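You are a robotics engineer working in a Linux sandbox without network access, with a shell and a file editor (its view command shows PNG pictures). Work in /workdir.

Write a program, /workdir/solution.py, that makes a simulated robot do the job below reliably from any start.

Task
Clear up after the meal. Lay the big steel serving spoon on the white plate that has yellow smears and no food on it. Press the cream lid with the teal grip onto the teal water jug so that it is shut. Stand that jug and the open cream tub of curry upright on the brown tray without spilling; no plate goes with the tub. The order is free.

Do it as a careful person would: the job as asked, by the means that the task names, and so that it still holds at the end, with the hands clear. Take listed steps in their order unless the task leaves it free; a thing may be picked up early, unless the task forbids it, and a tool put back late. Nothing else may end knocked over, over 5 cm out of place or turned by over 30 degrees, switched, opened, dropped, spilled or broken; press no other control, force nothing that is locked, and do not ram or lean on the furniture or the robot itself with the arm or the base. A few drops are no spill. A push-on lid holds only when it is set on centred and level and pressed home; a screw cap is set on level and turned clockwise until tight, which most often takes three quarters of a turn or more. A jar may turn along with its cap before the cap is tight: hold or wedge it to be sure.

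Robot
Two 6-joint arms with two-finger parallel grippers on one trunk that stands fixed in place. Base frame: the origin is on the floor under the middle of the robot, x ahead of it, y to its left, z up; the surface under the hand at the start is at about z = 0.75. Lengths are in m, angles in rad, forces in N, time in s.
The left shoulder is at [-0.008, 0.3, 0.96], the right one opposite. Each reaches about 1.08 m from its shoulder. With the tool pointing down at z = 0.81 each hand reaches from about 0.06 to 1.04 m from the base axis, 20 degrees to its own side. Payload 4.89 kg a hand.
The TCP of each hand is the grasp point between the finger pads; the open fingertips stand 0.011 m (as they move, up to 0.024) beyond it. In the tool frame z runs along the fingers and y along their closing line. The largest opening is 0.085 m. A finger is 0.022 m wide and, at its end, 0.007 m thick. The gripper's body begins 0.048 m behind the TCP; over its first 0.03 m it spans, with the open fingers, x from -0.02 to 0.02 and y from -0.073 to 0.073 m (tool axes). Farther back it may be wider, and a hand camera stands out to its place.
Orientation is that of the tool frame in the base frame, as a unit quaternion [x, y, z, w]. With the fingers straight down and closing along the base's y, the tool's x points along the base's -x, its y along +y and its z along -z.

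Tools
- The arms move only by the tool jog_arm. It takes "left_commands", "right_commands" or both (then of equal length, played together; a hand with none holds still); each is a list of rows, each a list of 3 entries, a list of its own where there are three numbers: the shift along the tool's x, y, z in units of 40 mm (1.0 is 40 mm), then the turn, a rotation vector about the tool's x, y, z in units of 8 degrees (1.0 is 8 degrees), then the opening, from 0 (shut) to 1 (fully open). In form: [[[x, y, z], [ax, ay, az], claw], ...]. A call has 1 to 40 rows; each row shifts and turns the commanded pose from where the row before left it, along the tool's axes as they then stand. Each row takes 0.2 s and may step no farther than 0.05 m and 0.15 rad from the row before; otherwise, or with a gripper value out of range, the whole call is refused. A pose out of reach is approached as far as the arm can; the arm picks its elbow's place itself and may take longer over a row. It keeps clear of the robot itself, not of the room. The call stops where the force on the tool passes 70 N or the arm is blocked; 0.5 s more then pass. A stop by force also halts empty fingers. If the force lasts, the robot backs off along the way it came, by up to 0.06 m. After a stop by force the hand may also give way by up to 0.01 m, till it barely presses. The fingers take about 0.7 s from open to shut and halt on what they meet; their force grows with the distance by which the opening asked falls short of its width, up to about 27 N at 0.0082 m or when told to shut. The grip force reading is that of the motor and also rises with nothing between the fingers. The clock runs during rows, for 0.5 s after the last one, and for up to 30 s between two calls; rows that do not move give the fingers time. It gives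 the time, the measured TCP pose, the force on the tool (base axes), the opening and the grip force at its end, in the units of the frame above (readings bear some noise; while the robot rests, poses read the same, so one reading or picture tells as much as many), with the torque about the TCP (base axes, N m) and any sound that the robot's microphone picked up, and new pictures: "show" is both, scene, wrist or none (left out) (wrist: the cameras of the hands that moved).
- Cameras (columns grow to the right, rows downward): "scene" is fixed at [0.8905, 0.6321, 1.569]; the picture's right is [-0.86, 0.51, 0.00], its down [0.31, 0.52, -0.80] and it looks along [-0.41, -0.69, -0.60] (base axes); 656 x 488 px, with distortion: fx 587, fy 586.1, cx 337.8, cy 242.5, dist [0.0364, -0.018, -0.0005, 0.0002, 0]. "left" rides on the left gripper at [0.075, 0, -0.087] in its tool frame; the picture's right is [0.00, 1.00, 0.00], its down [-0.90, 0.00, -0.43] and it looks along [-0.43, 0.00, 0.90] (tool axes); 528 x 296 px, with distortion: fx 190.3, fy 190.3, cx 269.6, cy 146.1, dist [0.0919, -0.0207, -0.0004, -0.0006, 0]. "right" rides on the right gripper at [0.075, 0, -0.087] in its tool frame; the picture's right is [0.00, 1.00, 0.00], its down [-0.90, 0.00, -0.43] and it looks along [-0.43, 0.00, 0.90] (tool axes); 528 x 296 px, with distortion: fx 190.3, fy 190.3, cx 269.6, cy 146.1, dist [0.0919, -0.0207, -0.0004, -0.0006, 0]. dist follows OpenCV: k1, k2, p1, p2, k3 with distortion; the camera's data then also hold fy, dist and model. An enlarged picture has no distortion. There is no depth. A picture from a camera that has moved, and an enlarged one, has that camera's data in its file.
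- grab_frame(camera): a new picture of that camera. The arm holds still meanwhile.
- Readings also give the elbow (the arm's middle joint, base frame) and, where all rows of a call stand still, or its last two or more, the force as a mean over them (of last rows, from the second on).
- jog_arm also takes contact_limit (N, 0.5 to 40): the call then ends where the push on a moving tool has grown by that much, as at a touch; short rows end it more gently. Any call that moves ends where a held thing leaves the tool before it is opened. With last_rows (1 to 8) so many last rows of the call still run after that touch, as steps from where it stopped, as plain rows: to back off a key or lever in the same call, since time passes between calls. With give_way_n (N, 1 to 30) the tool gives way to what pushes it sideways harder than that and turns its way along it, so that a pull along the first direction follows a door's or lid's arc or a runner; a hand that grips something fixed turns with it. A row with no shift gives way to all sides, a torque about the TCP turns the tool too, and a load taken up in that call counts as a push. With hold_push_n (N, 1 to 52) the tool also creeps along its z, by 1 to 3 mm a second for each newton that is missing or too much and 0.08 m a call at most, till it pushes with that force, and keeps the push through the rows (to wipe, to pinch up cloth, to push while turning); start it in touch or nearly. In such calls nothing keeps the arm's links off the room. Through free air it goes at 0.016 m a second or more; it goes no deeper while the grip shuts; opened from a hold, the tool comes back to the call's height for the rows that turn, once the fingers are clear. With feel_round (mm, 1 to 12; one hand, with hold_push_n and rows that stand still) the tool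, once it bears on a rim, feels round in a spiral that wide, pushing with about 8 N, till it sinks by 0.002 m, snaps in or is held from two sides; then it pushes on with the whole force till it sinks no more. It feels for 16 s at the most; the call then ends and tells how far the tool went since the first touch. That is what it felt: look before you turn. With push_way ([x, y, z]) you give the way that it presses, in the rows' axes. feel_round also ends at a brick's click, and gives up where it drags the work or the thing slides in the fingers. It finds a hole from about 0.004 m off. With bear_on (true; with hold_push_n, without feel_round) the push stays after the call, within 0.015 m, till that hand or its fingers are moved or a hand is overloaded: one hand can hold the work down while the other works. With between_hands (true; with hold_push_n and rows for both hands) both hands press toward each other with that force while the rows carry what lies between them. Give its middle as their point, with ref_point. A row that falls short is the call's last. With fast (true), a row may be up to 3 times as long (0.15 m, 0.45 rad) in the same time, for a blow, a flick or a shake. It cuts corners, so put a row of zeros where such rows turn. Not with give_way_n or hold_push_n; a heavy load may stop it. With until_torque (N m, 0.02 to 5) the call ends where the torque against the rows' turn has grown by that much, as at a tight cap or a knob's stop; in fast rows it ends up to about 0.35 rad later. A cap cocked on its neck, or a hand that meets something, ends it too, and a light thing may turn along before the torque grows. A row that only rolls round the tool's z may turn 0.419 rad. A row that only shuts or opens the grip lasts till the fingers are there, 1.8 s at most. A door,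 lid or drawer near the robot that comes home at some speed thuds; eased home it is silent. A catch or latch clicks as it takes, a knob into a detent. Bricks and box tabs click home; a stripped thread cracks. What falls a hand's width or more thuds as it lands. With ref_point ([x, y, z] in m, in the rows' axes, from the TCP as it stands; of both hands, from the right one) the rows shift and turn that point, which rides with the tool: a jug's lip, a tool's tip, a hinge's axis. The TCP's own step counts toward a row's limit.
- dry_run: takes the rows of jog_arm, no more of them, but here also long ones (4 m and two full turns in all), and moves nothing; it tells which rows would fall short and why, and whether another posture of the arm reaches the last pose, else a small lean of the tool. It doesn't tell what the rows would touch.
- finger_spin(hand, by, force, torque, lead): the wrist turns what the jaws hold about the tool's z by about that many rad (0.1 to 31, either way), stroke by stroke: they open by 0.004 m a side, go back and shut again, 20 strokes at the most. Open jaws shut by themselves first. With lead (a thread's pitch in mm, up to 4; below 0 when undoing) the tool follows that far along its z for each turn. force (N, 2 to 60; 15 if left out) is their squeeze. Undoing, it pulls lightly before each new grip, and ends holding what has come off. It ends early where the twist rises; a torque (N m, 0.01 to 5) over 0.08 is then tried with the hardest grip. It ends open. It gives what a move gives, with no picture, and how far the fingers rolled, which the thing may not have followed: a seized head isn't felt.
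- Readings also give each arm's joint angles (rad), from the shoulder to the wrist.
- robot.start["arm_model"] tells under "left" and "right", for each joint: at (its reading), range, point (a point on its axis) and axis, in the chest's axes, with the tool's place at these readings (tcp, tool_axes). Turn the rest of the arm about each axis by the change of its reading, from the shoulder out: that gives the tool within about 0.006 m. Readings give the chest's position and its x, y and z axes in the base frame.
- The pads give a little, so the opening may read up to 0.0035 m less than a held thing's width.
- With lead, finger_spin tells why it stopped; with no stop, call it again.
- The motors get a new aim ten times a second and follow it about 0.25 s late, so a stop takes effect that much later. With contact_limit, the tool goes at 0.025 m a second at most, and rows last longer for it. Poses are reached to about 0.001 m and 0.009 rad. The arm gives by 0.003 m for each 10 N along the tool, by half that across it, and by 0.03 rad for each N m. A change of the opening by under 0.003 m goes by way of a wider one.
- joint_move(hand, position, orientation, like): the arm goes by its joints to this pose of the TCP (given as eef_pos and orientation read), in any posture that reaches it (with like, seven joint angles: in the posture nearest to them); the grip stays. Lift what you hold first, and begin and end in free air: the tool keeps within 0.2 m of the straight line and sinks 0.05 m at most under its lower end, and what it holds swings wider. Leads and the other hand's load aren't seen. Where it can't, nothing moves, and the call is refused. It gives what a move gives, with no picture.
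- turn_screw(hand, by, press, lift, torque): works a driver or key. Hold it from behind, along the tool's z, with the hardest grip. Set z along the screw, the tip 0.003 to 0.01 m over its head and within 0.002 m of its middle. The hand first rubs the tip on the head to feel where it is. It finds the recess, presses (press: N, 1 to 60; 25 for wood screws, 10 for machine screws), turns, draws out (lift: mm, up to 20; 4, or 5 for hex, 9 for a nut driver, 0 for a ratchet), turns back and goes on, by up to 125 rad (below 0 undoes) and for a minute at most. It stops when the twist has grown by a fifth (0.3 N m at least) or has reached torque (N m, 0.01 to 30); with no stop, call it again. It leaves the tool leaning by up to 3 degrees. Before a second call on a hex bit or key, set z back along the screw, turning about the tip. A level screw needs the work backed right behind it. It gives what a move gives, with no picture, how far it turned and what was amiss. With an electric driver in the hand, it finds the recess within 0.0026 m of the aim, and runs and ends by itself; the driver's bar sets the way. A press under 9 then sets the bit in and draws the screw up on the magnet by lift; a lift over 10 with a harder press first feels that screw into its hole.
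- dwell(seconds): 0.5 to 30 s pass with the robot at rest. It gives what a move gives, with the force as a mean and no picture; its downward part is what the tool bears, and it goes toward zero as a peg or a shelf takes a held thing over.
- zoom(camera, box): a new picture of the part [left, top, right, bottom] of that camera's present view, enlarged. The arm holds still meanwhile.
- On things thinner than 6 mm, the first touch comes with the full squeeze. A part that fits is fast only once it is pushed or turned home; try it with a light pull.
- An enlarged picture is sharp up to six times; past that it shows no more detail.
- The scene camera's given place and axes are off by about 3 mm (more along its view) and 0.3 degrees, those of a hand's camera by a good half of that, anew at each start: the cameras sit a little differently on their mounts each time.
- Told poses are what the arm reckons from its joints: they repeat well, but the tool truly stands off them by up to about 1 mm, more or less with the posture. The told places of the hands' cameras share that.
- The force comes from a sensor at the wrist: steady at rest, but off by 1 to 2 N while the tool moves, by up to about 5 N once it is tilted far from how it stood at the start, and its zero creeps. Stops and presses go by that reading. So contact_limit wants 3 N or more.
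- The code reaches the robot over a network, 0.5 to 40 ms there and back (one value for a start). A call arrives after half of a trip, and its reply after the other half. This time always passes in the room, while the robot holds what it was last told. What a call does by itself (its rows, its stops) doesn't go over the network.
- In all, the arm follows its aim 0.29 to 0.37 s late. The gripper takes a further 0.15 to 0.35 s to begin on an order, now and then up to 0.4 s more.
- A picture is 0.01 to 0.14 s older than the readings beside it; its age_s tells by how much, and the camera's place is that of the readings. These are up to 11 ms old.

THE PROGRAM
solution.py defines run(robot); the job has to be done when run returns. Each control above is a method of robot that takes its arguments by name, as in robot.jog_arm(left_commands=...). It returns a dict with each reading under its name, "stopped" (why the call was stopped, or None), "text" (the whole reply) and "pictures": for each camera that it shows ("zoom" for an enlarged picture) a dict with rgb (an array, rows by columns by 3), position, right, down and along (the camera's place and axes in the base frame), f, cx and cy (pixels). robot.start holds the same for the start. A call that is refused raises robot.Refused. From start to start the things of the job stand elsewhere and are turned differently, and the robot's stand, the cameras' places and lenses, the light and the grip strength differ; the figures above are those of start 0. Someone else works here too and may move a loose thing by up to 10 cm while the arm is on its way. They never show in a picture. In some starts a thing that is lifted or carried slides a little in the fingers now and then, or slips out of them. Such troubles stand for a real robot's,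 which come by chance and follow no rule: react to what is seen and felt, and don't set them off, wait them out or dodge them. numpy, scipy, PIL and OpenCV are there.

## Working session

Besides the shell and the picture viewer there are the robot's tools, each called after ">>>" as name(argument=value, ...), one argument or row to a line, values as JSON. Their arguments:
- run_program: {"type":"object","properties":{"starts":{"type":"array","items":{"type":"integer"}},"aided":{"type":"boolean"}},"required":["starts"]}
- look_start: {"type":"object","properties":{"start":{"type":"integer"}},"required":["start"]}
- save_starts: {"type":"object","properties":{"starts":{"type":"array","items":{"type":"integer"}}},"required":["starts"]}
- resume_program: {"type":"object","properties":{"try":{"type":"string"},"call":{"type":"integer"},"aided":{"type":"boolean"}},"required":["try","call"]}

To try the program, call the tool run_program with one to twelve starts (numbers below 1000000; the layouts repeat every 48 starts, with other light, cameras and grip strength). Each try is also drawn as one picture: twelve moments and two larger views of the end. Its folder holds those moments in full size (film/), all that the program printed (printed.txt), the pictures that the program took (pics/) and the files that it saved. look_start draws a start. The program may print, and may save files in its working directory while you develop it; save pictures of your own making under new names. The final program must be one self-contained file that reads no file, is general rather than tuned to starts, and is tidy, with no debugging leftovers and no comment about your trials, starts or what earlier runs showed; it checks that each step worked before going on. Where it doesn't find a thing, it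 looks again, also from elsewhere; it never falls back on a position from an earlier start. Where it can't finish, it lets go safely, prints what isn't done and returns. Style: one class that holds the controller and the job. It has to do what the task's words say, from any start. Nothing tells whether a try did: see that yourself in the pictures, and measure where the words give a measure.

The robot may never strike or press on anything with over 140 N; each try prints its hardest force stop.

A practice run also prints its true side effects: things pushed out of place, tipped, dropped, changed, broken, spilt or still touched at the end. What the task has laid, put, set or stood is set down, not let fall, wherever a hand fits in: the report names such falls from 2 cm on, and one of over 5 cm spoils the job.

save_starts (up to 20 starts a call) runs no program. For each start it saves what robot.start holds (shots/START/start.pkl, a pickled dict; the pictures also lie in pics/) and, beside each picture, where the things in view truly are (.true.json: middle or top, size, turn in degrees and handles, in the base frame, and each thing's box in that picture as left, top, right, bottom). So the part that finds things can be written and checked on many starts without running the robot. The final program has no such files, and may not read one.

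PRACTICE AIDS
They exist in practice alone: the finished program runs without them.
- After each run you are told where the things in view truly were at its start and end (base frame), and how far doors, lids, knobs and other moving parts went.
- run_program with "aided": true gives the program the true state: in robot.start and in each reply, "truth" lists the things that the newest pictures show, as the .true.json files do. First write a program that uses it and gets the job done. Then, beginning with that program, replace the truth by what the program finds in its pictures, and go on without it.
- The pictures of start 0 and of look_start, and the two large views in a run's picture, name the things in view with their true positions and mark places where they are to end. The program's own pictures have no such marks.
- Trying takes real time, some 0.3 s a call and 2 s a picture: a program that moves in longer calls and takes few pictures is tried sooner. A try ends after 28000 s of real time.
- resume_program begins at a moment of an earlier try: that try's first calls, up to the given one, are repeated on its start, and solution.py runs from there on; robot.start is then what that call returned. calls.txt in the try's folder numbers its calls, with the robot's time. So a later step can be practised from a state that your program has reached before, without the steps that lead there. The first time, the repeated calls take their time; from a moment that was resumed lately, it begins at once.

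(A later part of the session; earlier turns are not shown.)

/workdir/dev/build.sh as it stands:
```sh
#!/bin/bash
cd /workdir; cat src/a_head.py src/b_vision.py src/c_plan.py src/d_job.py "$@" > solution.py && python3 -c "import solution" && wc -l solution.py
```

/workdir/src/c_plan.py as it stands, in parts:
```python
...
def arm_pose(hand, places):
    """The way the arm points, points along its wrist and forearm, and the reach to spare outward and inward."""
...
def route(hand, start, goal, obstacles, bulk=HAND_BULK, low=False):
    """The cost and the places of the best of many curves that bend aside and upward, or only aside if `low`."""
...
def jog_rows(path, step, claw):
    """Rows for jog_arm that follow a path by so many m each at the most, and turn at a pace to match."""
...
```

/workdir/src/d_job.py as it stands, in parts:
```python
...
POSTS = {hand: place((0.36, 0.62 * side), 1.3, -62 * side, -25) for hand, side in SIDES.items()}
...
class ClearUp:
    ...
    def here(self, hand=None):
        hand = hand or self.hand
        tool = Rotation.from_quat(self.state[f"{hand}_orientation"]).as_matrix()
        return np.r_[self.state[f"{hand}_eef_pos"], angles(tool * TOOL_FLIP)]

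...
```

View /workdir/view/m.png

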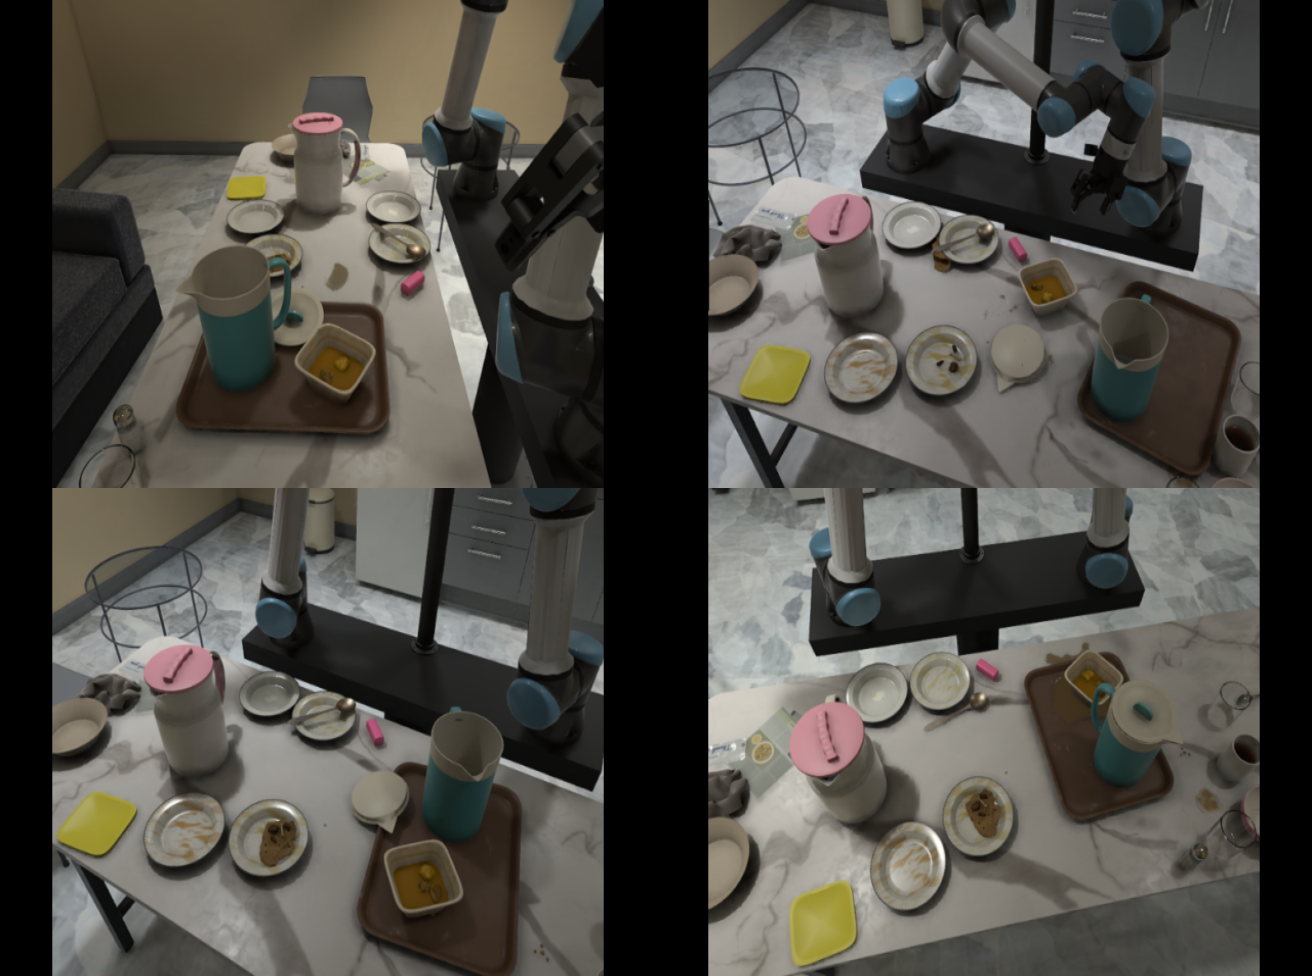

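```bash
cd /workdir && f(){ awk "/DO $2/{c++} c>=$3" runs/017_start$1/log.txt | grep -v "see tray\|^SEARCH\|^RELEASE\|^PUT_BACK\| r=0.13" | sed 's/ M \[[^]]*\]//' | cut -c1-170 | sed -n 1,$4p; }; echo 101 tub; f 101 tub 2 38; echo 109 tub; f 109 tub 2 24; echo 106 lid; f 106 lid 2 30
```

```text
101 tub
DO tub
PLAN tub right 0.46 [  0.061   0.     -0.007 -90.      0.    -19.   ] [ -0.105   0.      0.047 165.      0.      0.   ]
  t=610.6 r n=1  [0.3334, 0.2413, 1.0038] [37.8, -0.4, -19.1] F [-0.2, 0.3, 0.0] w 0.0853 
  t=611.5 r n=4  [0.3334, 0.2413, 1.0038] [37.8, -0.4, -19.1] F [0.0, 0.5, -0.2] w 0.0853 
SETBACK the hand did not get to its place
DO tub
PLAN tub right 0.46 [  0.061   0.     -0.007 -90.      0.    -19.   ] [ -0.105   0.      0.047 165.      0.      0.   ]
  t=612.5 r n=1  [0.3334, 0.2413, 1.0038] [37.8, -0.4, -19.1] F [-0.2, 0.6, -0.1] w 0.0853 
  t=613.3 r n=4  [0.3334, 0.2413, 1.0039] [37.8, -0.4, -19.1] F [-0.1, 0.3, -0.1] w 0.0853 
SETBACK the hand did not get to its place
DO tub
PLAN tub right 0.46 [  0.061   0.     -0.007 -90.      0.    -19.   ] [ -0.105   0.      0.047 165.      0.      0.   ]
  t=614.4 r n=1  [0.3334, 0.2413, 1.0039] [37.8, -0.4, -19.1] F [-0.5, 0.3, 0.2] w 0.0853 
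  t=615.2 r n=4  [0.3334, 0.2413, 1.0039] [37.8, -0.4, -19.1] F [-0.2, 0.3, 0.0] w 0.0853 
SETBACK the hand did not get to its place
DO tub
PLAN tub right 0.46 [  0.061   0.     -0.007 -90.      0.    -19.   ] [ -0.105   0.      0.047 165.      0.      0.   ]
  t=616.2 r n=1  [0.3334, 0.2413, 1.0039] [37.8, -0.4, -19.1] F [0.1, 0.0, -0.2] w 0.0853 
  t=617.1 r n=4  [0.3334, 0.2413, 1.0039] [37.8, -0.4, -19.1] F [-0.1, 0.5, -0.1] w 0.0853 
SETBACK the hand did not get to its place
REVIEW
  t=618.0 r n=20  [0.3334, 0.2413, 1.0038] [37.8, -0.4, -19.1] F [-0.2, 0.3, -0.3] w 0.0853 
  t=618.8 r n=40  [0.3337, 0.2403, 1.004] [38.3, -0.0, -18.9] F [0.1, 0.2, -0.1] w 0.0853 
  t=619.7 r n=24  [0.3336, 0.2404, 1.004] [38.3, 0.1, -18.9] F [0.3, 0.3, -0.3] w 0.0853 
  t=620.6 r n=20  [0.3337, 0.2404, 1.004] [38.3, 0.1, -18.9] F [0.3, 0.1, -0.2] w 0.0853 
  t=621.4 r n=40  [0.3336, 0.2404, 1.004] [38.3, -0.0, -18.9] F [0.2, 0.6, 0.0] w 0.0853 
  t=622.3 r n=23  [0.3337, 0.2404, 1.004] [38.3, 0.1, -18.9] F [0.4, 0.6, 0.2] w 0.0853 
DO tub
PLAN tub right 0.46 [  0.061   0.     -0.007 -90.      0.    -19.   ] [ -0.105   0.      0.047 165.      0.      0.   ]
  t=623.3 r n=1  [0.3337, 0.2404, 1.004] [38.3, 0.1, -18.9] F [0.2, 0.4, -0.1] w 0.0853 
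  t=624.2 r n=4  [0.3336, 0.2404, 1.004] [38.3, 0.1, -18.9] F [0.3, -0.2, 0.1] w 0.0853 
SETBACK the hand did not get to its place
DO tub
PLAN tub right 0.46 [  0.061   0.     -0.007 -90.      0.    -19.   ] [ -0.105   0.      0.047 165.      0.      0.   ]
  t=625.2 r n=1  [0.3337, 0.2404, 1.004] [38.3, 0.1, -18.9] F [0.0, 0.5, -0.4] w 0.0853 
  t=626.1 r n=4  [0.3336, 0.2404, 1.004] [38.3, 0.1, -18.9] F [0.1, 0.2, 0.0] w 0.0853 
SETBACK the hand did not get to its place
DO tub
109 tub
DO tub
PLAN tub left 0.15 [ -0.061   0.     -0.007  90.      0.    -19.   ] [ -0.105   0.04    0.047 330.      0.      0.   ]
  t=323.7 l n=27  [0.4199, 0.1218, 1.0357] [53.0, -0.3, -19.2] F [-0.8, 0.0, 0.6] w 0.0852 
    see tub lean zoom 0.91T[2.6,-9.4,24.1,-0.3,8.2] 
PLAN tub left 0.65 [ -0.061   0.     -0.007  90.      0.    -19.   ] [ -0.105   0.04    0.047 330.      0.      0.   ]
  t=328.0 l n=3  [0.4242, 0.0319, 0.9684] [59.5, -15.3, -10.4] F [-0.1, 0.7, -1.1] w 0.0852 
    see tub lean zoom 0.89T[4.5,-4.7,23.1,-1.6,5.5] 
GRASP
  t=332.5 l n=3  [0.4502, 0.0518, 0.8884] [60.1, -11.9, -13.3] F [-0.3, 0.9, 0.1] w 0.03 
    close tub 0.85 [ 4.331 -3.943 23.056] measure other 0 [ 5.562 12.638]
  t=333.6 l n=1  [0.4532, 0.0518, 0.8801] [60.3, -12.7, -13.5] F [-0.5, 1.5, -0.1] w 0.03 
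  t=336.7 l n=12 {'contact_limit': 3.5} [0.471, 0.0552, 0.8236] [60.2, -12.5, -13.4] F [-0.4, 0.2, -0.7] w 0.03 
  t=338.0 l n=1  [0.471, 0.0551, 0.8233] [60.0, -12.3, -12.7] F [-1.5, 0.0, -0.1] w 0.0032 
LIFT
  t=339.8 l n=6  [0.4705, 0.056, 0.8696] [60.1, -12.0, -13.1] F [-1.3, 0.9, -3.6] w 0.0032 
     held [ -4.449   8.028 -20.545   2.947] tilt 17
    close tub 0.68 [13.182 -0.595 -0.899] seen_grip other 0.65 [ 5.769 12.111]
SETBACK the tub has slid in the fingers
  t=341.1 l n=1  [0.4705, 0.056, 0.8694] [60.1, -12.0, -13.1] F [-1.4, 0.2, -3.1] w 0.0032 
  t=345.0 l n=16  [0.4709, 0.0555, 0.8691] [60.8, -12.7, -13.5] F [-1.3, 0.9, -3.3] w 0.0032 
LOWER
  t=349.1 l n=24 {'contact_limit': 4} [0.472, 0.0563, 0.8235] [60.1, -12.7, -13.2] F [-1.2, 0.3, -2.7] w 0.0032 stopped in row 18 (left hand): the force on the tool chang
     held [ -4.647   7.482 -20.621   2.96 ] tilt 17
  -> lower 0.0003305583423828251
106 lid
DO lid
PLAN lid left 0.28 [0.    0.    0.014 4.    0.    0.   ] [0.    0.    0.004 0.    0.    0.   ]
  t=136.2 l n=13  [0.6519, 0.3053, 1.1401] [37.4, 0.7, -0.1] F [-0.1, -0.5, 0.5] w 0.0853 
    see jug zoom 0.84T[-0.4,-0.3,1.0,-1.0,0.0] 
PLAN lid left 0.28 [0.    0.    0.014 4.    0.    0.   ] [0.    0.    0.004 0.    0.    0.   ]
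  t=140.1 l n=13  [0.56, 0.0641, 1.2123] [-48.4, 0.2, 1.0] F [0.1, 0.7, 0.1] w 0.0853 
  t=141.0 l n=1  [0.5593, 0.0657, 1.2149] [-48.4, -0.1, -0.3] F [1.1, -0.2, -0.3] w 0.0853 
    see lid lean zoom 0.99T[-0.7,-0.9,35.3,-0.2,12.4] 
GRASP
  t=147.6 l n=12  [0.5616, 0.0587, 0.8664] [-48.9, 12.1, 8.0] F [0.1, 0.1, 0.7] w 0.0344 
    close lid 0.79 [-0.4   -1.018 33.121] measure other 0 [11.539  7.504]
  t=149.8 l n=7  [0.56, 0.0769, 0.8578] [-49.7, 0.0, -0.3] F [0.2, -0.6, 0.1] w 0.0344 
  t=153.3 l n=13 {'contact_limit': 3.5} [0.5607, 0.0766, 0.8005] [-49.2, 0.1, -0.2] F [0.4, -0.4, -0.2] w 0.0344 stopped in row 13 (left hand): the force on the tool chan
  t=154.1 l n=1  [0.5606, 0.0767, 0.8024] [-49.2, 0.0, -0.3] F [0.3, 0.5, -0.2] w 0.0344 
  t=155.6 l n=1  [0.5607, 0.0767, 0.8052] [-49.3, -0.4, 0.8] F [0.4, 0.2, 4.5] w 0.0092 
     MOVED ('jug lid', 0.182) [0.57, 0.062, 0.777] -54.0 -> [0.573, 0.063, 0.78] -52.0 12
LIFT
  t=157.4 l n=6  [0.5607, 0.0767, 0.8491] [-49.2, -0.1, 0.0] F [0.2, 0.2, 0.0] w 0.008 
     held [  1.418   0.649 -26.103   0.182] tilt 11
    close lid 0.48 [ 1.747 -0.194 19.864] seen_grip other 0.45 [-0.101  0.055]
CARRY
  t=161.4 l n=15  [0.6525, 0.3053, 1.0366] [37.8, 0.1, 0.1] F [0.6, -0.2, -0.4] w 0.008 
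     held [  1.801   0.547 -25.599   0.188] tilt 11
PRESS_LID
    close lid 0.48 [ 0.472 -1.249 15.896] seen_grip other 0.45 [0.081 0.14 ]
  t=162.7 l n=1  [0.6504, 0.3056, 1.0313] [38.3, -0.2, -0.2] F [0.4, 0.2, -0.6] w 0.008 
     held [  1.527   0.461 -25.304  -0.282] tilt 10
LOWER
  t=165.0 l n=19 {'contact_limit': 4} [0.6513, 0.3059, 1.0127] [38.3, -0.5, -0.3] F [0.5, -0.4, -0.3] w 0.008 stopped in row 9 (left hand): the force on the tool changed 
     held [  1.193   0.243 -25.711  -0.282] tilt 10
```

```bash
cd /workdir && f(){ awk "/DO $2/{c++} c>=$3" runs/017_start$1/log.txt | grep -v "see tray zoom\|^SEARCH" | sed 's/ M \[[^]]*\]//' | cut -c1-190 | sed -n 1,$4p; }; f 101 tub 1 40; grep -n " 60[0-9]\.[0-9] s\| 59[0-9]\.[0-9] s\| 61[01]\.[0-9] s" runs/017_start101/calls.txt | tr '\n' ';'; grep -B8 "did not get to" runs/017_start105/log.txt | sed 's/ M \[[^]]*\]//' | cut -c1-170
```

```text
DO tub
PLAN tub right 2.22 [  0.061   0.     -0.007 -90.      0.    -19.   ] [ -0.105   0.      0.047 165.      0.      0.   ]
  t=579.6 r n=16  [0.8198, -0.3348, 0.9524] [-141.1, 0.1, -18.9] F [-0.7, -0.5, 1.7] w 0.0853 
    see tub r=0.13 0.92T[-1.0,-1.1,-0.9,0.6,0.0] 0.81T[9.2,-4.2,8.4,0.8,0.0] 0.60T[-5.3,-14.5,11.5,-89.7,0.0] 
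    see tub zoom 0.94T[-0.9,-0.7,-0.7,0.3,0.0] 
GRASP
  t=582.3 r n=3  [0.8001, -0.3114, 0.8767] [-141.5, -0.1, -19.0] F [0.0, -0.6, 2.0] w 0.0292 
    close tub 0.85 [-0.699 -0.693 -0.399] measure other 0 [ 0.24  -0.184]
  t=583.4 r n=1  [0.798, -0.3089, 0.8674] [-141.5, -0.1, -19.2] F [-0.2, -0.6, 2.1] w 0.0292 
  t=586.6 r n=13 {'contact_limit': 3.5} [0.7868, -0.2934, 0.8108] [-141.5, 0.4, -19.0] F [-0.6, -0.9, 1.9] w 0.0292 
  t=588.1 r n=1  [0.7869, -0.2934, 0.8106] [-141.5, 0.4, -19.0] F [0.3, -1.0, 1.4] w 0.0032 
LIFT
  t=589.9 r n=6  [0.7873, -0.2928, 0.8563] [-141.5, 0.1, -19.1] F [-0.2, -0.6, -1.1] w 0.0032 
     held [-0.221 -1.525 -3.091  0.558] tilt 1
    close tub 0.7 [-3.115 -0.888  1.035] seen_grip other 0.34 [0.114 0.086]
  t=599.0 r n=40  [0.3801, 0.173, 0.8547] [29.2, -0.2, -19.1] F [0.3, 0.1, -3.0] w 0.0032 
     held [-0.315 -0.26  -8.329 -0.18 ] tilt 1
  t=600.1 r n=2  [0.3654, 0.2007, 0.8542] [37.8, -0.4, -19.1] F [0.5, 0.3, -2.3] w 0.0032 
     held [ 0.801  0.313 -8.71   0.193] tilt 1
  t=601.7 r n=3  [0.3569, 0.2111, 0.8927] [37.8, -0.4, -19.1] F [0.3, 0.2, -0.4] w 0.0259 
     held [  1.911  19.556 -85.132   0.193] tilt 0
  t=603.8 r n=4  [0.3569, 0.2111, 0.8927] [37.8, -0.4, -19.1] F [0.3, -0.4, -0.8] w 0.0 
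SETBACK the tub slipped out of the fingers
PUT_BACK
RELEASE
  t=605.2 r n=1  [0.3569, 0.2111, 0.8927] [37.8, -0.4, -19.1] F [0.5, -0.3, -0.6] w 0.0299 
  t=607.0 r n=6  [0.3332, 0.2413, 1.0033] [37.8, -0.4, -19.1] F [0.3, -0.6, 0.0] w 0.0299 
  t=608.7 r n=1  [0.3334, 0.2413, 1.0039] [37.8, -0.4, -19.1] F [0.3, 0.2, -0.2] w 0.0853 
  t=609.6 r n=4  [0.3334, 0.2413, 1.0038] [37.8, -0.4, -19.1] F [-0.1, 0.1, 0.0] w 0.0853 
DO tub
PLAN tub right 0.46 [  0.061   0.     -0.007 -90.      0.    -19.   ] [ -0.105   0.      0.047 165.      0.      0.   ]
  t=610.6 r n=1  [0.3334, 0.2413, 1.0038] [37.8, -0.4, -19.1] F [-0.2, 0.3, 0.0] w 0.0853 
  t=611.5 r n=4  [0.3334, 0.2413, 1.0038] [37.8, -0.4, -19.1] F [0.0, 0.5, -0.2] w 0.0853 
SETBACK the hand did not get to its place
PUT_BACK
RELEASE
DO tub
PLAN tub right 0.46 [  0.061   0.     -0.007 -90.      0.    -19.   ] [ -0.105   0.      0.047 165.      0.      0.   ]
  t=612.5 r n=1  [0.3334, 0.2413, 1.0038] [37.8, -0.4, -19.1] F [-0.2, 0.6, -0.1] w 0.0853 
  t=613.3 r n=4  [0.3334, 0.2413, 1.0039] [37.8, -0.4, -19.1] F [-0.1, 0.3, -0.1] w 0.0853 
226:226 590.0 s grab_frame;227:227 599.0 s jog_arm;228:228 600.1 s jog_arm;229:229 601.7 s jog_arm;230:230 603.8 s jog_arm;231:231 605.2 s jog_arm;232:232 607.0 s jog_arm;233:233 608.7 s jog_arm;234:234 609.6 s jog_arm;235:235 610.6 s jog_arm;236:236 611.5 s jog_arm;
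```

```bash
cd /workdir && f(){ awk "/DO $2/{c++} c>=$3" runs/017_start$1/log.txt | grep -v "see tray zoom\|^SEARCH" | sed 's/ M \[[^]]*\]//' | cut -c1-190 | sed -n 1,$4p; }; f 101 jug 2 24; grep -n "MOVED" runs/017_start101/log.txt | cut -c1-150 | head; cat > dev/stuck.py <<'E'

def _main(j):
    j.hand='right'; r=j.robot.r
    print(r.start['text'][:400])
    for k in ('right_joint angles','right_elbow','left_joint angles','left_elbow'): print(k,r.start[k])
    print(arm_pose('right',j.here())[1:])
    for name,d in dict(right=(0,-.03,0),fwd=(.03,0,0),down=(0,0,-.03),up=(0,0,.03)).items():
        rows=jog_rows(np.array([j.here(),j.here()+np.r_[d,0,0,0]]),.01,1.0)
        print(name,r.dry_run(right_commands=rows)['text'][:300])
    _,path=route('right',j.here(),POSTS['right'],np.zeros((0,4)))
    print(r.dry_run(right_commands=jog_rows(path,.04,1.0))['text'][:400])
    print(path[:4])
E
dev/build.sh dev/hook.py dev/stuck.py
```

```text
DO jug
PLAN jug left 0.8 [ 0.     0.072 -0.024  0.     0.    -2.   ] [-0.105  0.04   0.202 30.     0.     0.   ]
  t=74.9 l n=1  [0.3798, 0.2653, 1.1812] [29.2, 0.2, -2.2] F [-0.1, 0.1, -0.1] w 0.0853 
    see jug lean r=0.13 0.74F[0.35,0.17,0.97,-9.12,-10.07,3.4] 0.62F[0.35,0.17,0.97,-14.33,-9.47,4.16] 0.36F[0.37,0.23,0.97,7.56,0.0,0.0] 
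    see jug lean zoom 0.70T[-10.1,-10.2,10.0,-9.4,-4.8] 
    see jug lean zoom 0.26F[0.38,0.22,0.97,4.82,27.13,23.85] 
PLAN jug left 0.8 [ 0.     0.072 -0.024  0.     0.    -2.   ] [  0.105   0.04    0.202 345.      0.      0.   ]
  t=84.8 l n=8  [0.3816, 0.2852, 1.0532] [-15.2, -5.0, -22.9] F [-0.1, 0.1, -0.6] w 0.0853 
    see jug lean r=0.13 0.90F[0.35,0.16,0.98,-9.48,-6.8,9.18] 0.59T[-15.6,-8.8,15.0,-78.5,-11.5] 0.58T[-17.8,-4.0,17.9,-77.7,-3.9] 
    see jug lean zoom 0.91F[0.35,0.17,0.98,-6.4,-7.73,9.08] 
GRASP
  t=88.3 l n=5  [0.3521, 0.2339, 1.0342] [-6.3, -7.7, 7.1] F [-0.4, -0.7, -0.3] w 0.0428 
    close jug 0.75 [-15.88  -15.43   24.127] measure other 0 [-7.652  9.094]
  t=89.5 l n=2  [0.3538, 0.2333, 1.0242] [-7.0, -7.6, 7.0] F [-0.3, -0.5, 0.3] w 0.0428 
  t=92.8 l n=13 {'contact_limit': 3.5} [0.3625, 0.2404, 0.965] [-6.7, -7.4, 7.3] F [-0.2, -0.5, 0.6] w 0.0428 
  t=94.9 l n=1  [0.3622, 0.2401, 0.965] [-6.7, -7.4, 7.3] F [-0.6, -0.7, 0.4] w 0.0047 
LIFT
  t=96.8 l n=6  [0.3624, 0.2405, 1.0106] [-6.8, -7.3, 7.7] F [0.1, -0.6, -8.7] w 0.0047 
     held [ 10.518  15.412 -28.829  -0.154] tilt 12
    close jug 0.8 [-14.794 -17.354  22.105] seen_grip other 0.32 [-7.257  9.686]
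CARRY
  t=101.2 l n=17  [0.62, 0.4474, 0.9934] [-13.7, -0.6, -1.8] F [-0.2, -0.4, -8.2] w 0.0047 
     held [ 0.823  1.395 -3.086  0.676] tilt 1
HAS_MOVED tray
44:     MOVED ('canteen tray', 0.43) [0.498, 0.342, 0.761] -179.0 -> [0.51, 0.486, 0.761] 170.0 0
79:HAS_MOVED tray
90:     MOVED ('water jug', 0.229) [0.595, 0.38, 0.879] -14.0 -> [0.595, 0.394, 0.863] -10.0 0
95:HAS_MOVED tray
129:     MOVED ('canteen tray', 0.43) [0.511, 0.485, 0.761] 169.0 -> [0.512, 0.489, 0.761] 168.0 0
142:     MOVED ('jug lid', 0.182) [0.588, 0.148, 0.771] -43.0 -> [0.582, 0.133, 0.763] -46.0 177
223:     MOVED ('jug lid', 0.182) [0.582, 0.133, 0.763] -46.0 -> [0.605, 0.124, 0.763] -10.0 174
260:     MOVED ('serving spoon', 0.208) [0.673, 0.004, 0.773] -125.0 -> [0.677, 0.003, 0.771] -118.0 8
261:     MOVED ('chicken bone', 0.033) [0.643, -0.037, 0.766] -145.0 -> [0.639, -0.032, 0.765] -117.0 4
284:     MOVED ('chicken bone', 0.033) [0.639, -0.032, 0.765] -115.0 -> [0.638, -0.028, 0.765] -107.0 27
1020 solution.py
```

>>> resume_program(
  try="017_start101",
  call=234,
  aided=true,
)

```text
start 101: the program ran to its end; ended at 610 s after 5 calls; force stops 0; side effects: scrap was pushed out of place; scrap was pushed out of place; scrap was pushed out of place; tray was pushed out of place; roti was pushed out of place; serving spoon was dropped, not set down; picture: runs/018_start101/film.png
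truly, at the start (base frame, m): serving spoon middle [0.717, -0.057, 0.78], turned -125.0 degrees; curry plate middle [0.296, -0.117, 0.764], turned -50.0 degrees; water jug middle [0.46, -0.214, 0.859], turned 28.0 degrees; canteen tray middle [0.498, 0.342, 0.761], turned -179.0 degrees; food tub middle [0.749, -0.245, 0.788], turned -52.0 degrees; jug lid middle [0.551, -0.37, 0.997], turned 2.0 degrees; water jug middle [0.529, -0.371, 0.869], turned 2.0 degrees; potato piece middle [0.726, -0.247, 0.777], turned -128.0 degrees; chicken piece middle [0.756, -0.266, 0.776], turned -28.0 degrees; chicken piece middle [0.758, -0.228, 0.777], turned -50.0 degrees; underplate middle [0.752, -0.241, 0.764], turned -70.0 degrees; chicken scrap middle [0.651, -0.059, 0.767], turned -70.0 degrees; bread plate middle [0.675, -0.055, 0.764], turned -80.0 degrees; chicken bone middle [0.645, -0.039, 0.766], turned -142.0 degrees; chicken scrap middle [0.672, -0.045, 0.765], turned -105.0 degrees; chicken scrap middle [0.63, -0.032, 0.765], turned -117.0 degrees
truly, at the end (base frame, m): serving spoon middle [0.305, -0.128, 0.776], turned -46.0 degrees; curry plate middle [0.293, -0.115, 0.764], turned -47.0 degrees; water jug middle [0.596, 0.396, 0.863], turned -10.0 degrees; canteen tray middle [0.512, 0.489, 0.761], turned 168.0 degrees; food tub middle [0.402, 0.157, 0.783], turned 128.0 degrees; chicken piece middle [0.377, 0.168, 0.764], turned 161.0 degrees; potato piece middle [0.423, 0.164, 0.772], turned -2.0 degrees; chicken piece middle [0.396, 0.131, 0.772], turned 119.0 degrees; toothpick holder middle [0.278, 0.04, 0.764], turned -46.0 degrees; holder cap middle [0.254, 0.016, 0.764], turned -46.0 degrees; jug lid middle [0.605, 0.124, 0.763], turned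 -10.0 degrees
time: 609.6
left_eef_pos: [0.36, 0.62, 1.2995]
left_orientation: [0.502, 0.838, -0.112, 0.184]
left_force: [0.0, -0.6, -0.3]
left_moment: [0.01, -0.01, 0.03]
left_gripper_width: 0.0853
left_gripper_force: 0.1
left_joint angles: [-1.211, -0.206, 0.0, 1.321, 0.817, 1.251, -2.339]
left_elbow: [0.0361, 0.3359, 1.3759]
right_eef_pos: [0.3332, 0.2415, 1.0038]
right_orientation: [-0.319, 0.933, -0.156, 0
right_joint angles [1.093, 0.649, 0.0, 1.056, 1.567, 1.874, 0.456]
right_elbow [0.1719, -0.189, 1.2991]
left_joint angles [-1.211, -0.206, 0.0, 1.321, 0.817, 1.251, -2.339]
left_elbow [0.0361, 0.3359, 1.3759]
(array([[ 0.283,  0.303,  1.232],
       [ 0.238,  0.215,  1.246],
       [ 0.357,  0.154,  1.246],
       [ 0.31 ,  0.064,  1.257],
       [ 0.264, -0.027,  1.268],
       [ 0.217, -0.117,  1.279],
       [ 0.17 , -0.207,  1.29 ]]), array([0.095, 0.557]))
right right hand would fall short: row 2, 3, 4 (row 2: the arm would meet the other arm; short by 0.007 m and 0.0 rad; another posture of the arm reaches the last pose)
fwd every row is in reach
down every row is in reach
up right hand would fall short: row 1, 2, 3, 4 (row 1: the arm would meet the other arm; short by 0.008 m and 0.0 rad; no clear posture reaches the last pose from here; it does with the tool turned by [0.035, 0.244, -0.052] rad about the base axes)
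right hand would fall short: row 1, 2, 3, 4, 5, 6, 7, 8, 9, 10, 11, 12, 13, 14, 15, 16, 17, 18, 19, 20, 21, 22, 23, 24 (row 1: the arm would meet the other arm; short by 0.037 m and 0.017 rad; another posture of the arm reaches the last pose)
[[  0.333   0.241   1.004  37.818  -0.392 -19.119]
 [  0.338   0.239   1.014  37.897  -0.472 -19.056]
 [  0.343   0.231   1.024  38.126  -0.705 -18.875]
 [  0.347   0.218   1.035  38.495  -1.081 -18.583]]
t 609.6
```

```bash
cd /workdir && sed -n 36,50p runs/017_start101/log.txt | cut -c1-200; echo; grep -A12 "^LIFT" runs/016_start101/log.txt | head -14 | cut -c1-200; echo; grep -B12 -A14 -m1 "^CARRY" runs/008_start13/log.txt | cut -c1-180
```

```text
  t=50.4 l n=12 {'contact_limit': 3.5} [0.4371, -0.1453, 0.9444] [25.7, 0.1, -2.1] F [-0.3, 0.0, 0.0] M [-0.01, -0.02, 0.01] w 0.0425 
  t=52.1 l n=1  [0.4369, -0.1451, 0.9444] [25.3, 0.1, -1.9] F [-1.0, 0.8, -0.1] M [0.19, 0.12, -0.15] w 0.0043 
LIFT
  t=54.1 l n=6  [0.4368, -0.1441, 0.9902] [25.7, -0.0, -1.9] F [0.0, -0.1, -8.9] M [0.49, 0.2, -0.03] w 0.0061 
     held [  2.138  11.436 -41.707   4.344] tilt 6
    close jug 0.41 [-3.421 -6.068 32.455] seen_grip other 0.4 [-0.04   0.111]
  t=59.3 l n=21  [0.3816, 0.2579, 0.9929] [29.1, 0.3, -2.9] F [-0.1, -3.9, -3.7] M [-0.14, -0.03, -0.2] w 0.0043 
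     held [ -0.221  -3.03  -30.212   2.916] tilt 2
     MOVED ('canteen tray', 0.43) [0.498, 0.342, 0.761] -179.0 -> [0.51, 0.486, 0.761] 170.0 0
     held [ -0.221  -3.03  -30.212   2.916] tilt 0
  t=61.8 l n=3  [0.3819, 0.2598, 1.0313] [29.2, 0.1, -2.2] F [0.0, -0.1, -0.6] M [0.02, 0.01, -0.03] w 0.0259 
     held [ -50.428   14.434 -102.19   -35.164] tilt 12
  t=63.8 l n=4  [0.3818, 0.2598, 1.0313] [29.2, 0.2, -2.1] F [-0.5, -0.2, -0.5] M [0.03, -0.06, -0.02] w 0.0 
SETBACK the jug slipped out of the fingers
PUT_BACK

LIFT
  t=51.1 l n=6  [0.4352, -0.1449, 0.9904] [26.1, 0.2, -1.8] F [0.0, 0.0, -9.2] M [0.54, 0.27, -0.04] w 0.0047 
     held [-0.137  0.38  -1.184  1.869] tilt 0
    close jug 0.86 [ 0.971 -0.377 -1.079] seen_grip other 0.47 [0.191 0.162]
  t=56.3 l n=21  [0.3794, 0.2581, 0.9937] [29.5, 0.1, -2.2] F [0.3, -0.6, -8.6] M [0.61, 0.31, -0.02] w 0.0047 
     held [ 0.748  0.468 -3.964  2.451] tilt 0
  t=58.0 l n=3  [0.3787, 0.2592, 1.0335] [29.5, -0.1, -2.3] F [0.0, 0.1, -0.7] M [-0.01, 0.03, -0.01] w 0.0259 
     held [ 13.017  32.356 -96.668   0.456] tilt 12
  t=60.0 l n=4  [0.3787, 0.2591, 1.0335] [29.5, -0.1, -2.3] F [-0.1, -0.2, -0.5] M [0.02, -0.02, -0.01] w 0.0 
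SETBACK the jug slipped out of the fingers
PUT_BACK
RELEASE
  t=61.3 l n=1  [0.3787, 0.2591, 1.0335] [29.5, -0.1, -2.3] F [-0.5, -0.1, -0.3] M [0.02, -0.06, 0.0] w 0.0299 
--

DO tub
PLAN tub right 1.28 [ 0.061  0.    -0.002 90.     0.    19.   ] [ -0.1     0.      0.047 315.      0.      0.   ]
  t=30.6 r n=19  [0.871, -0.3848, 0.9571] [38.4, -0.1, 18.8] F [-0.2, 0.1, -0.2] M [-0.03, -0.03, 0.03] w 0.0851 
    see tub r=0.13 0.93T[0.4,1.3,-0.5,0.1,0.0] 0.55F[0.82,-0.32] 0.42F[0.78,-0.31] 
    see tub zoom 0.95T[0.7,0.8,-0.0,0.5,0.0] 
TAKE
  t=33.9 r n=4  [0.8482, -0.3556, 0.8684] [38.5, 0.0, 19.2] F [0.1, 0.3, 0.4] M [-0.06, 0.01, 0.04] w 0.034 
    close tub 0.89 [0.876 0.032 1.257] take
  t=37.2 r n=12 {'contact_limit': 4} [0.838, -0.3418, 0.8149] [38.5, 0.1, 19.0] F [0.0, 0.0, -0.3] M [-0.01, 0.01, 0.04] w 0.0336 
  t=38.7 r n=1  [0.8379, -0.3419, 0.8146] [38.5, 0.0, 19.2] F [-0.3, -0.3, 0.2] M [0.02, -0.03, 0.05] w 0.0032 
  t=40.4 r n=5  [0.8383, -0.3419, 0.8612] [38.5, 0.1, 19.2] F [-0.4, -0.1, -3.0] M [-0.12, -0.15, 0.0] w 0.0032 
     held [-1.873  1.886 -2.146 -0.538] tilt 1
CARRY
  t=47.5 r n=32  [0.5765, 0.1822, 0.8611] [43.7, -0.1, 19.1] F [-0.1, -0.1, -2.6] M [-0.12, -0.11, 0.02] w 0.0032 
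     held [-1.295  1.872 -8.243  0.32 ] tilt 1
HAS_MOVED tray
    see tray r=0.13 0.20F[0.58,0.28] 
    see tray r=0.13 0.80T[6.4,-1.2,-0.0,-0.3,0.0] 0.44F[0.73,0.22] 0.39F[0.57,0.18] 
    see tray zoom 0.74T[5.8,-3.1,-0.0,-0.2,0.0] 
    see tray zoom 0.38F[0.73,0.22] 
    see tray zoom 0.38F[0.59,0.18] 
  -> has_moved False
LOWER
  t=53.5 r n=25 {'contact_limit': 4} [0.5772, 0.1817, 0.8196] [43.7, -0.1, 19.1] F [0.3, -0.2, -1.5] M [-0.03, 0.0, 0.02] w 0.0032 stopped in row 20 (right hand): the force on the 
     held [-2.143  2.805 -5.919  0.32 ] tilt 0
  -> lower 0.0046000000000002705
RELEASE
```

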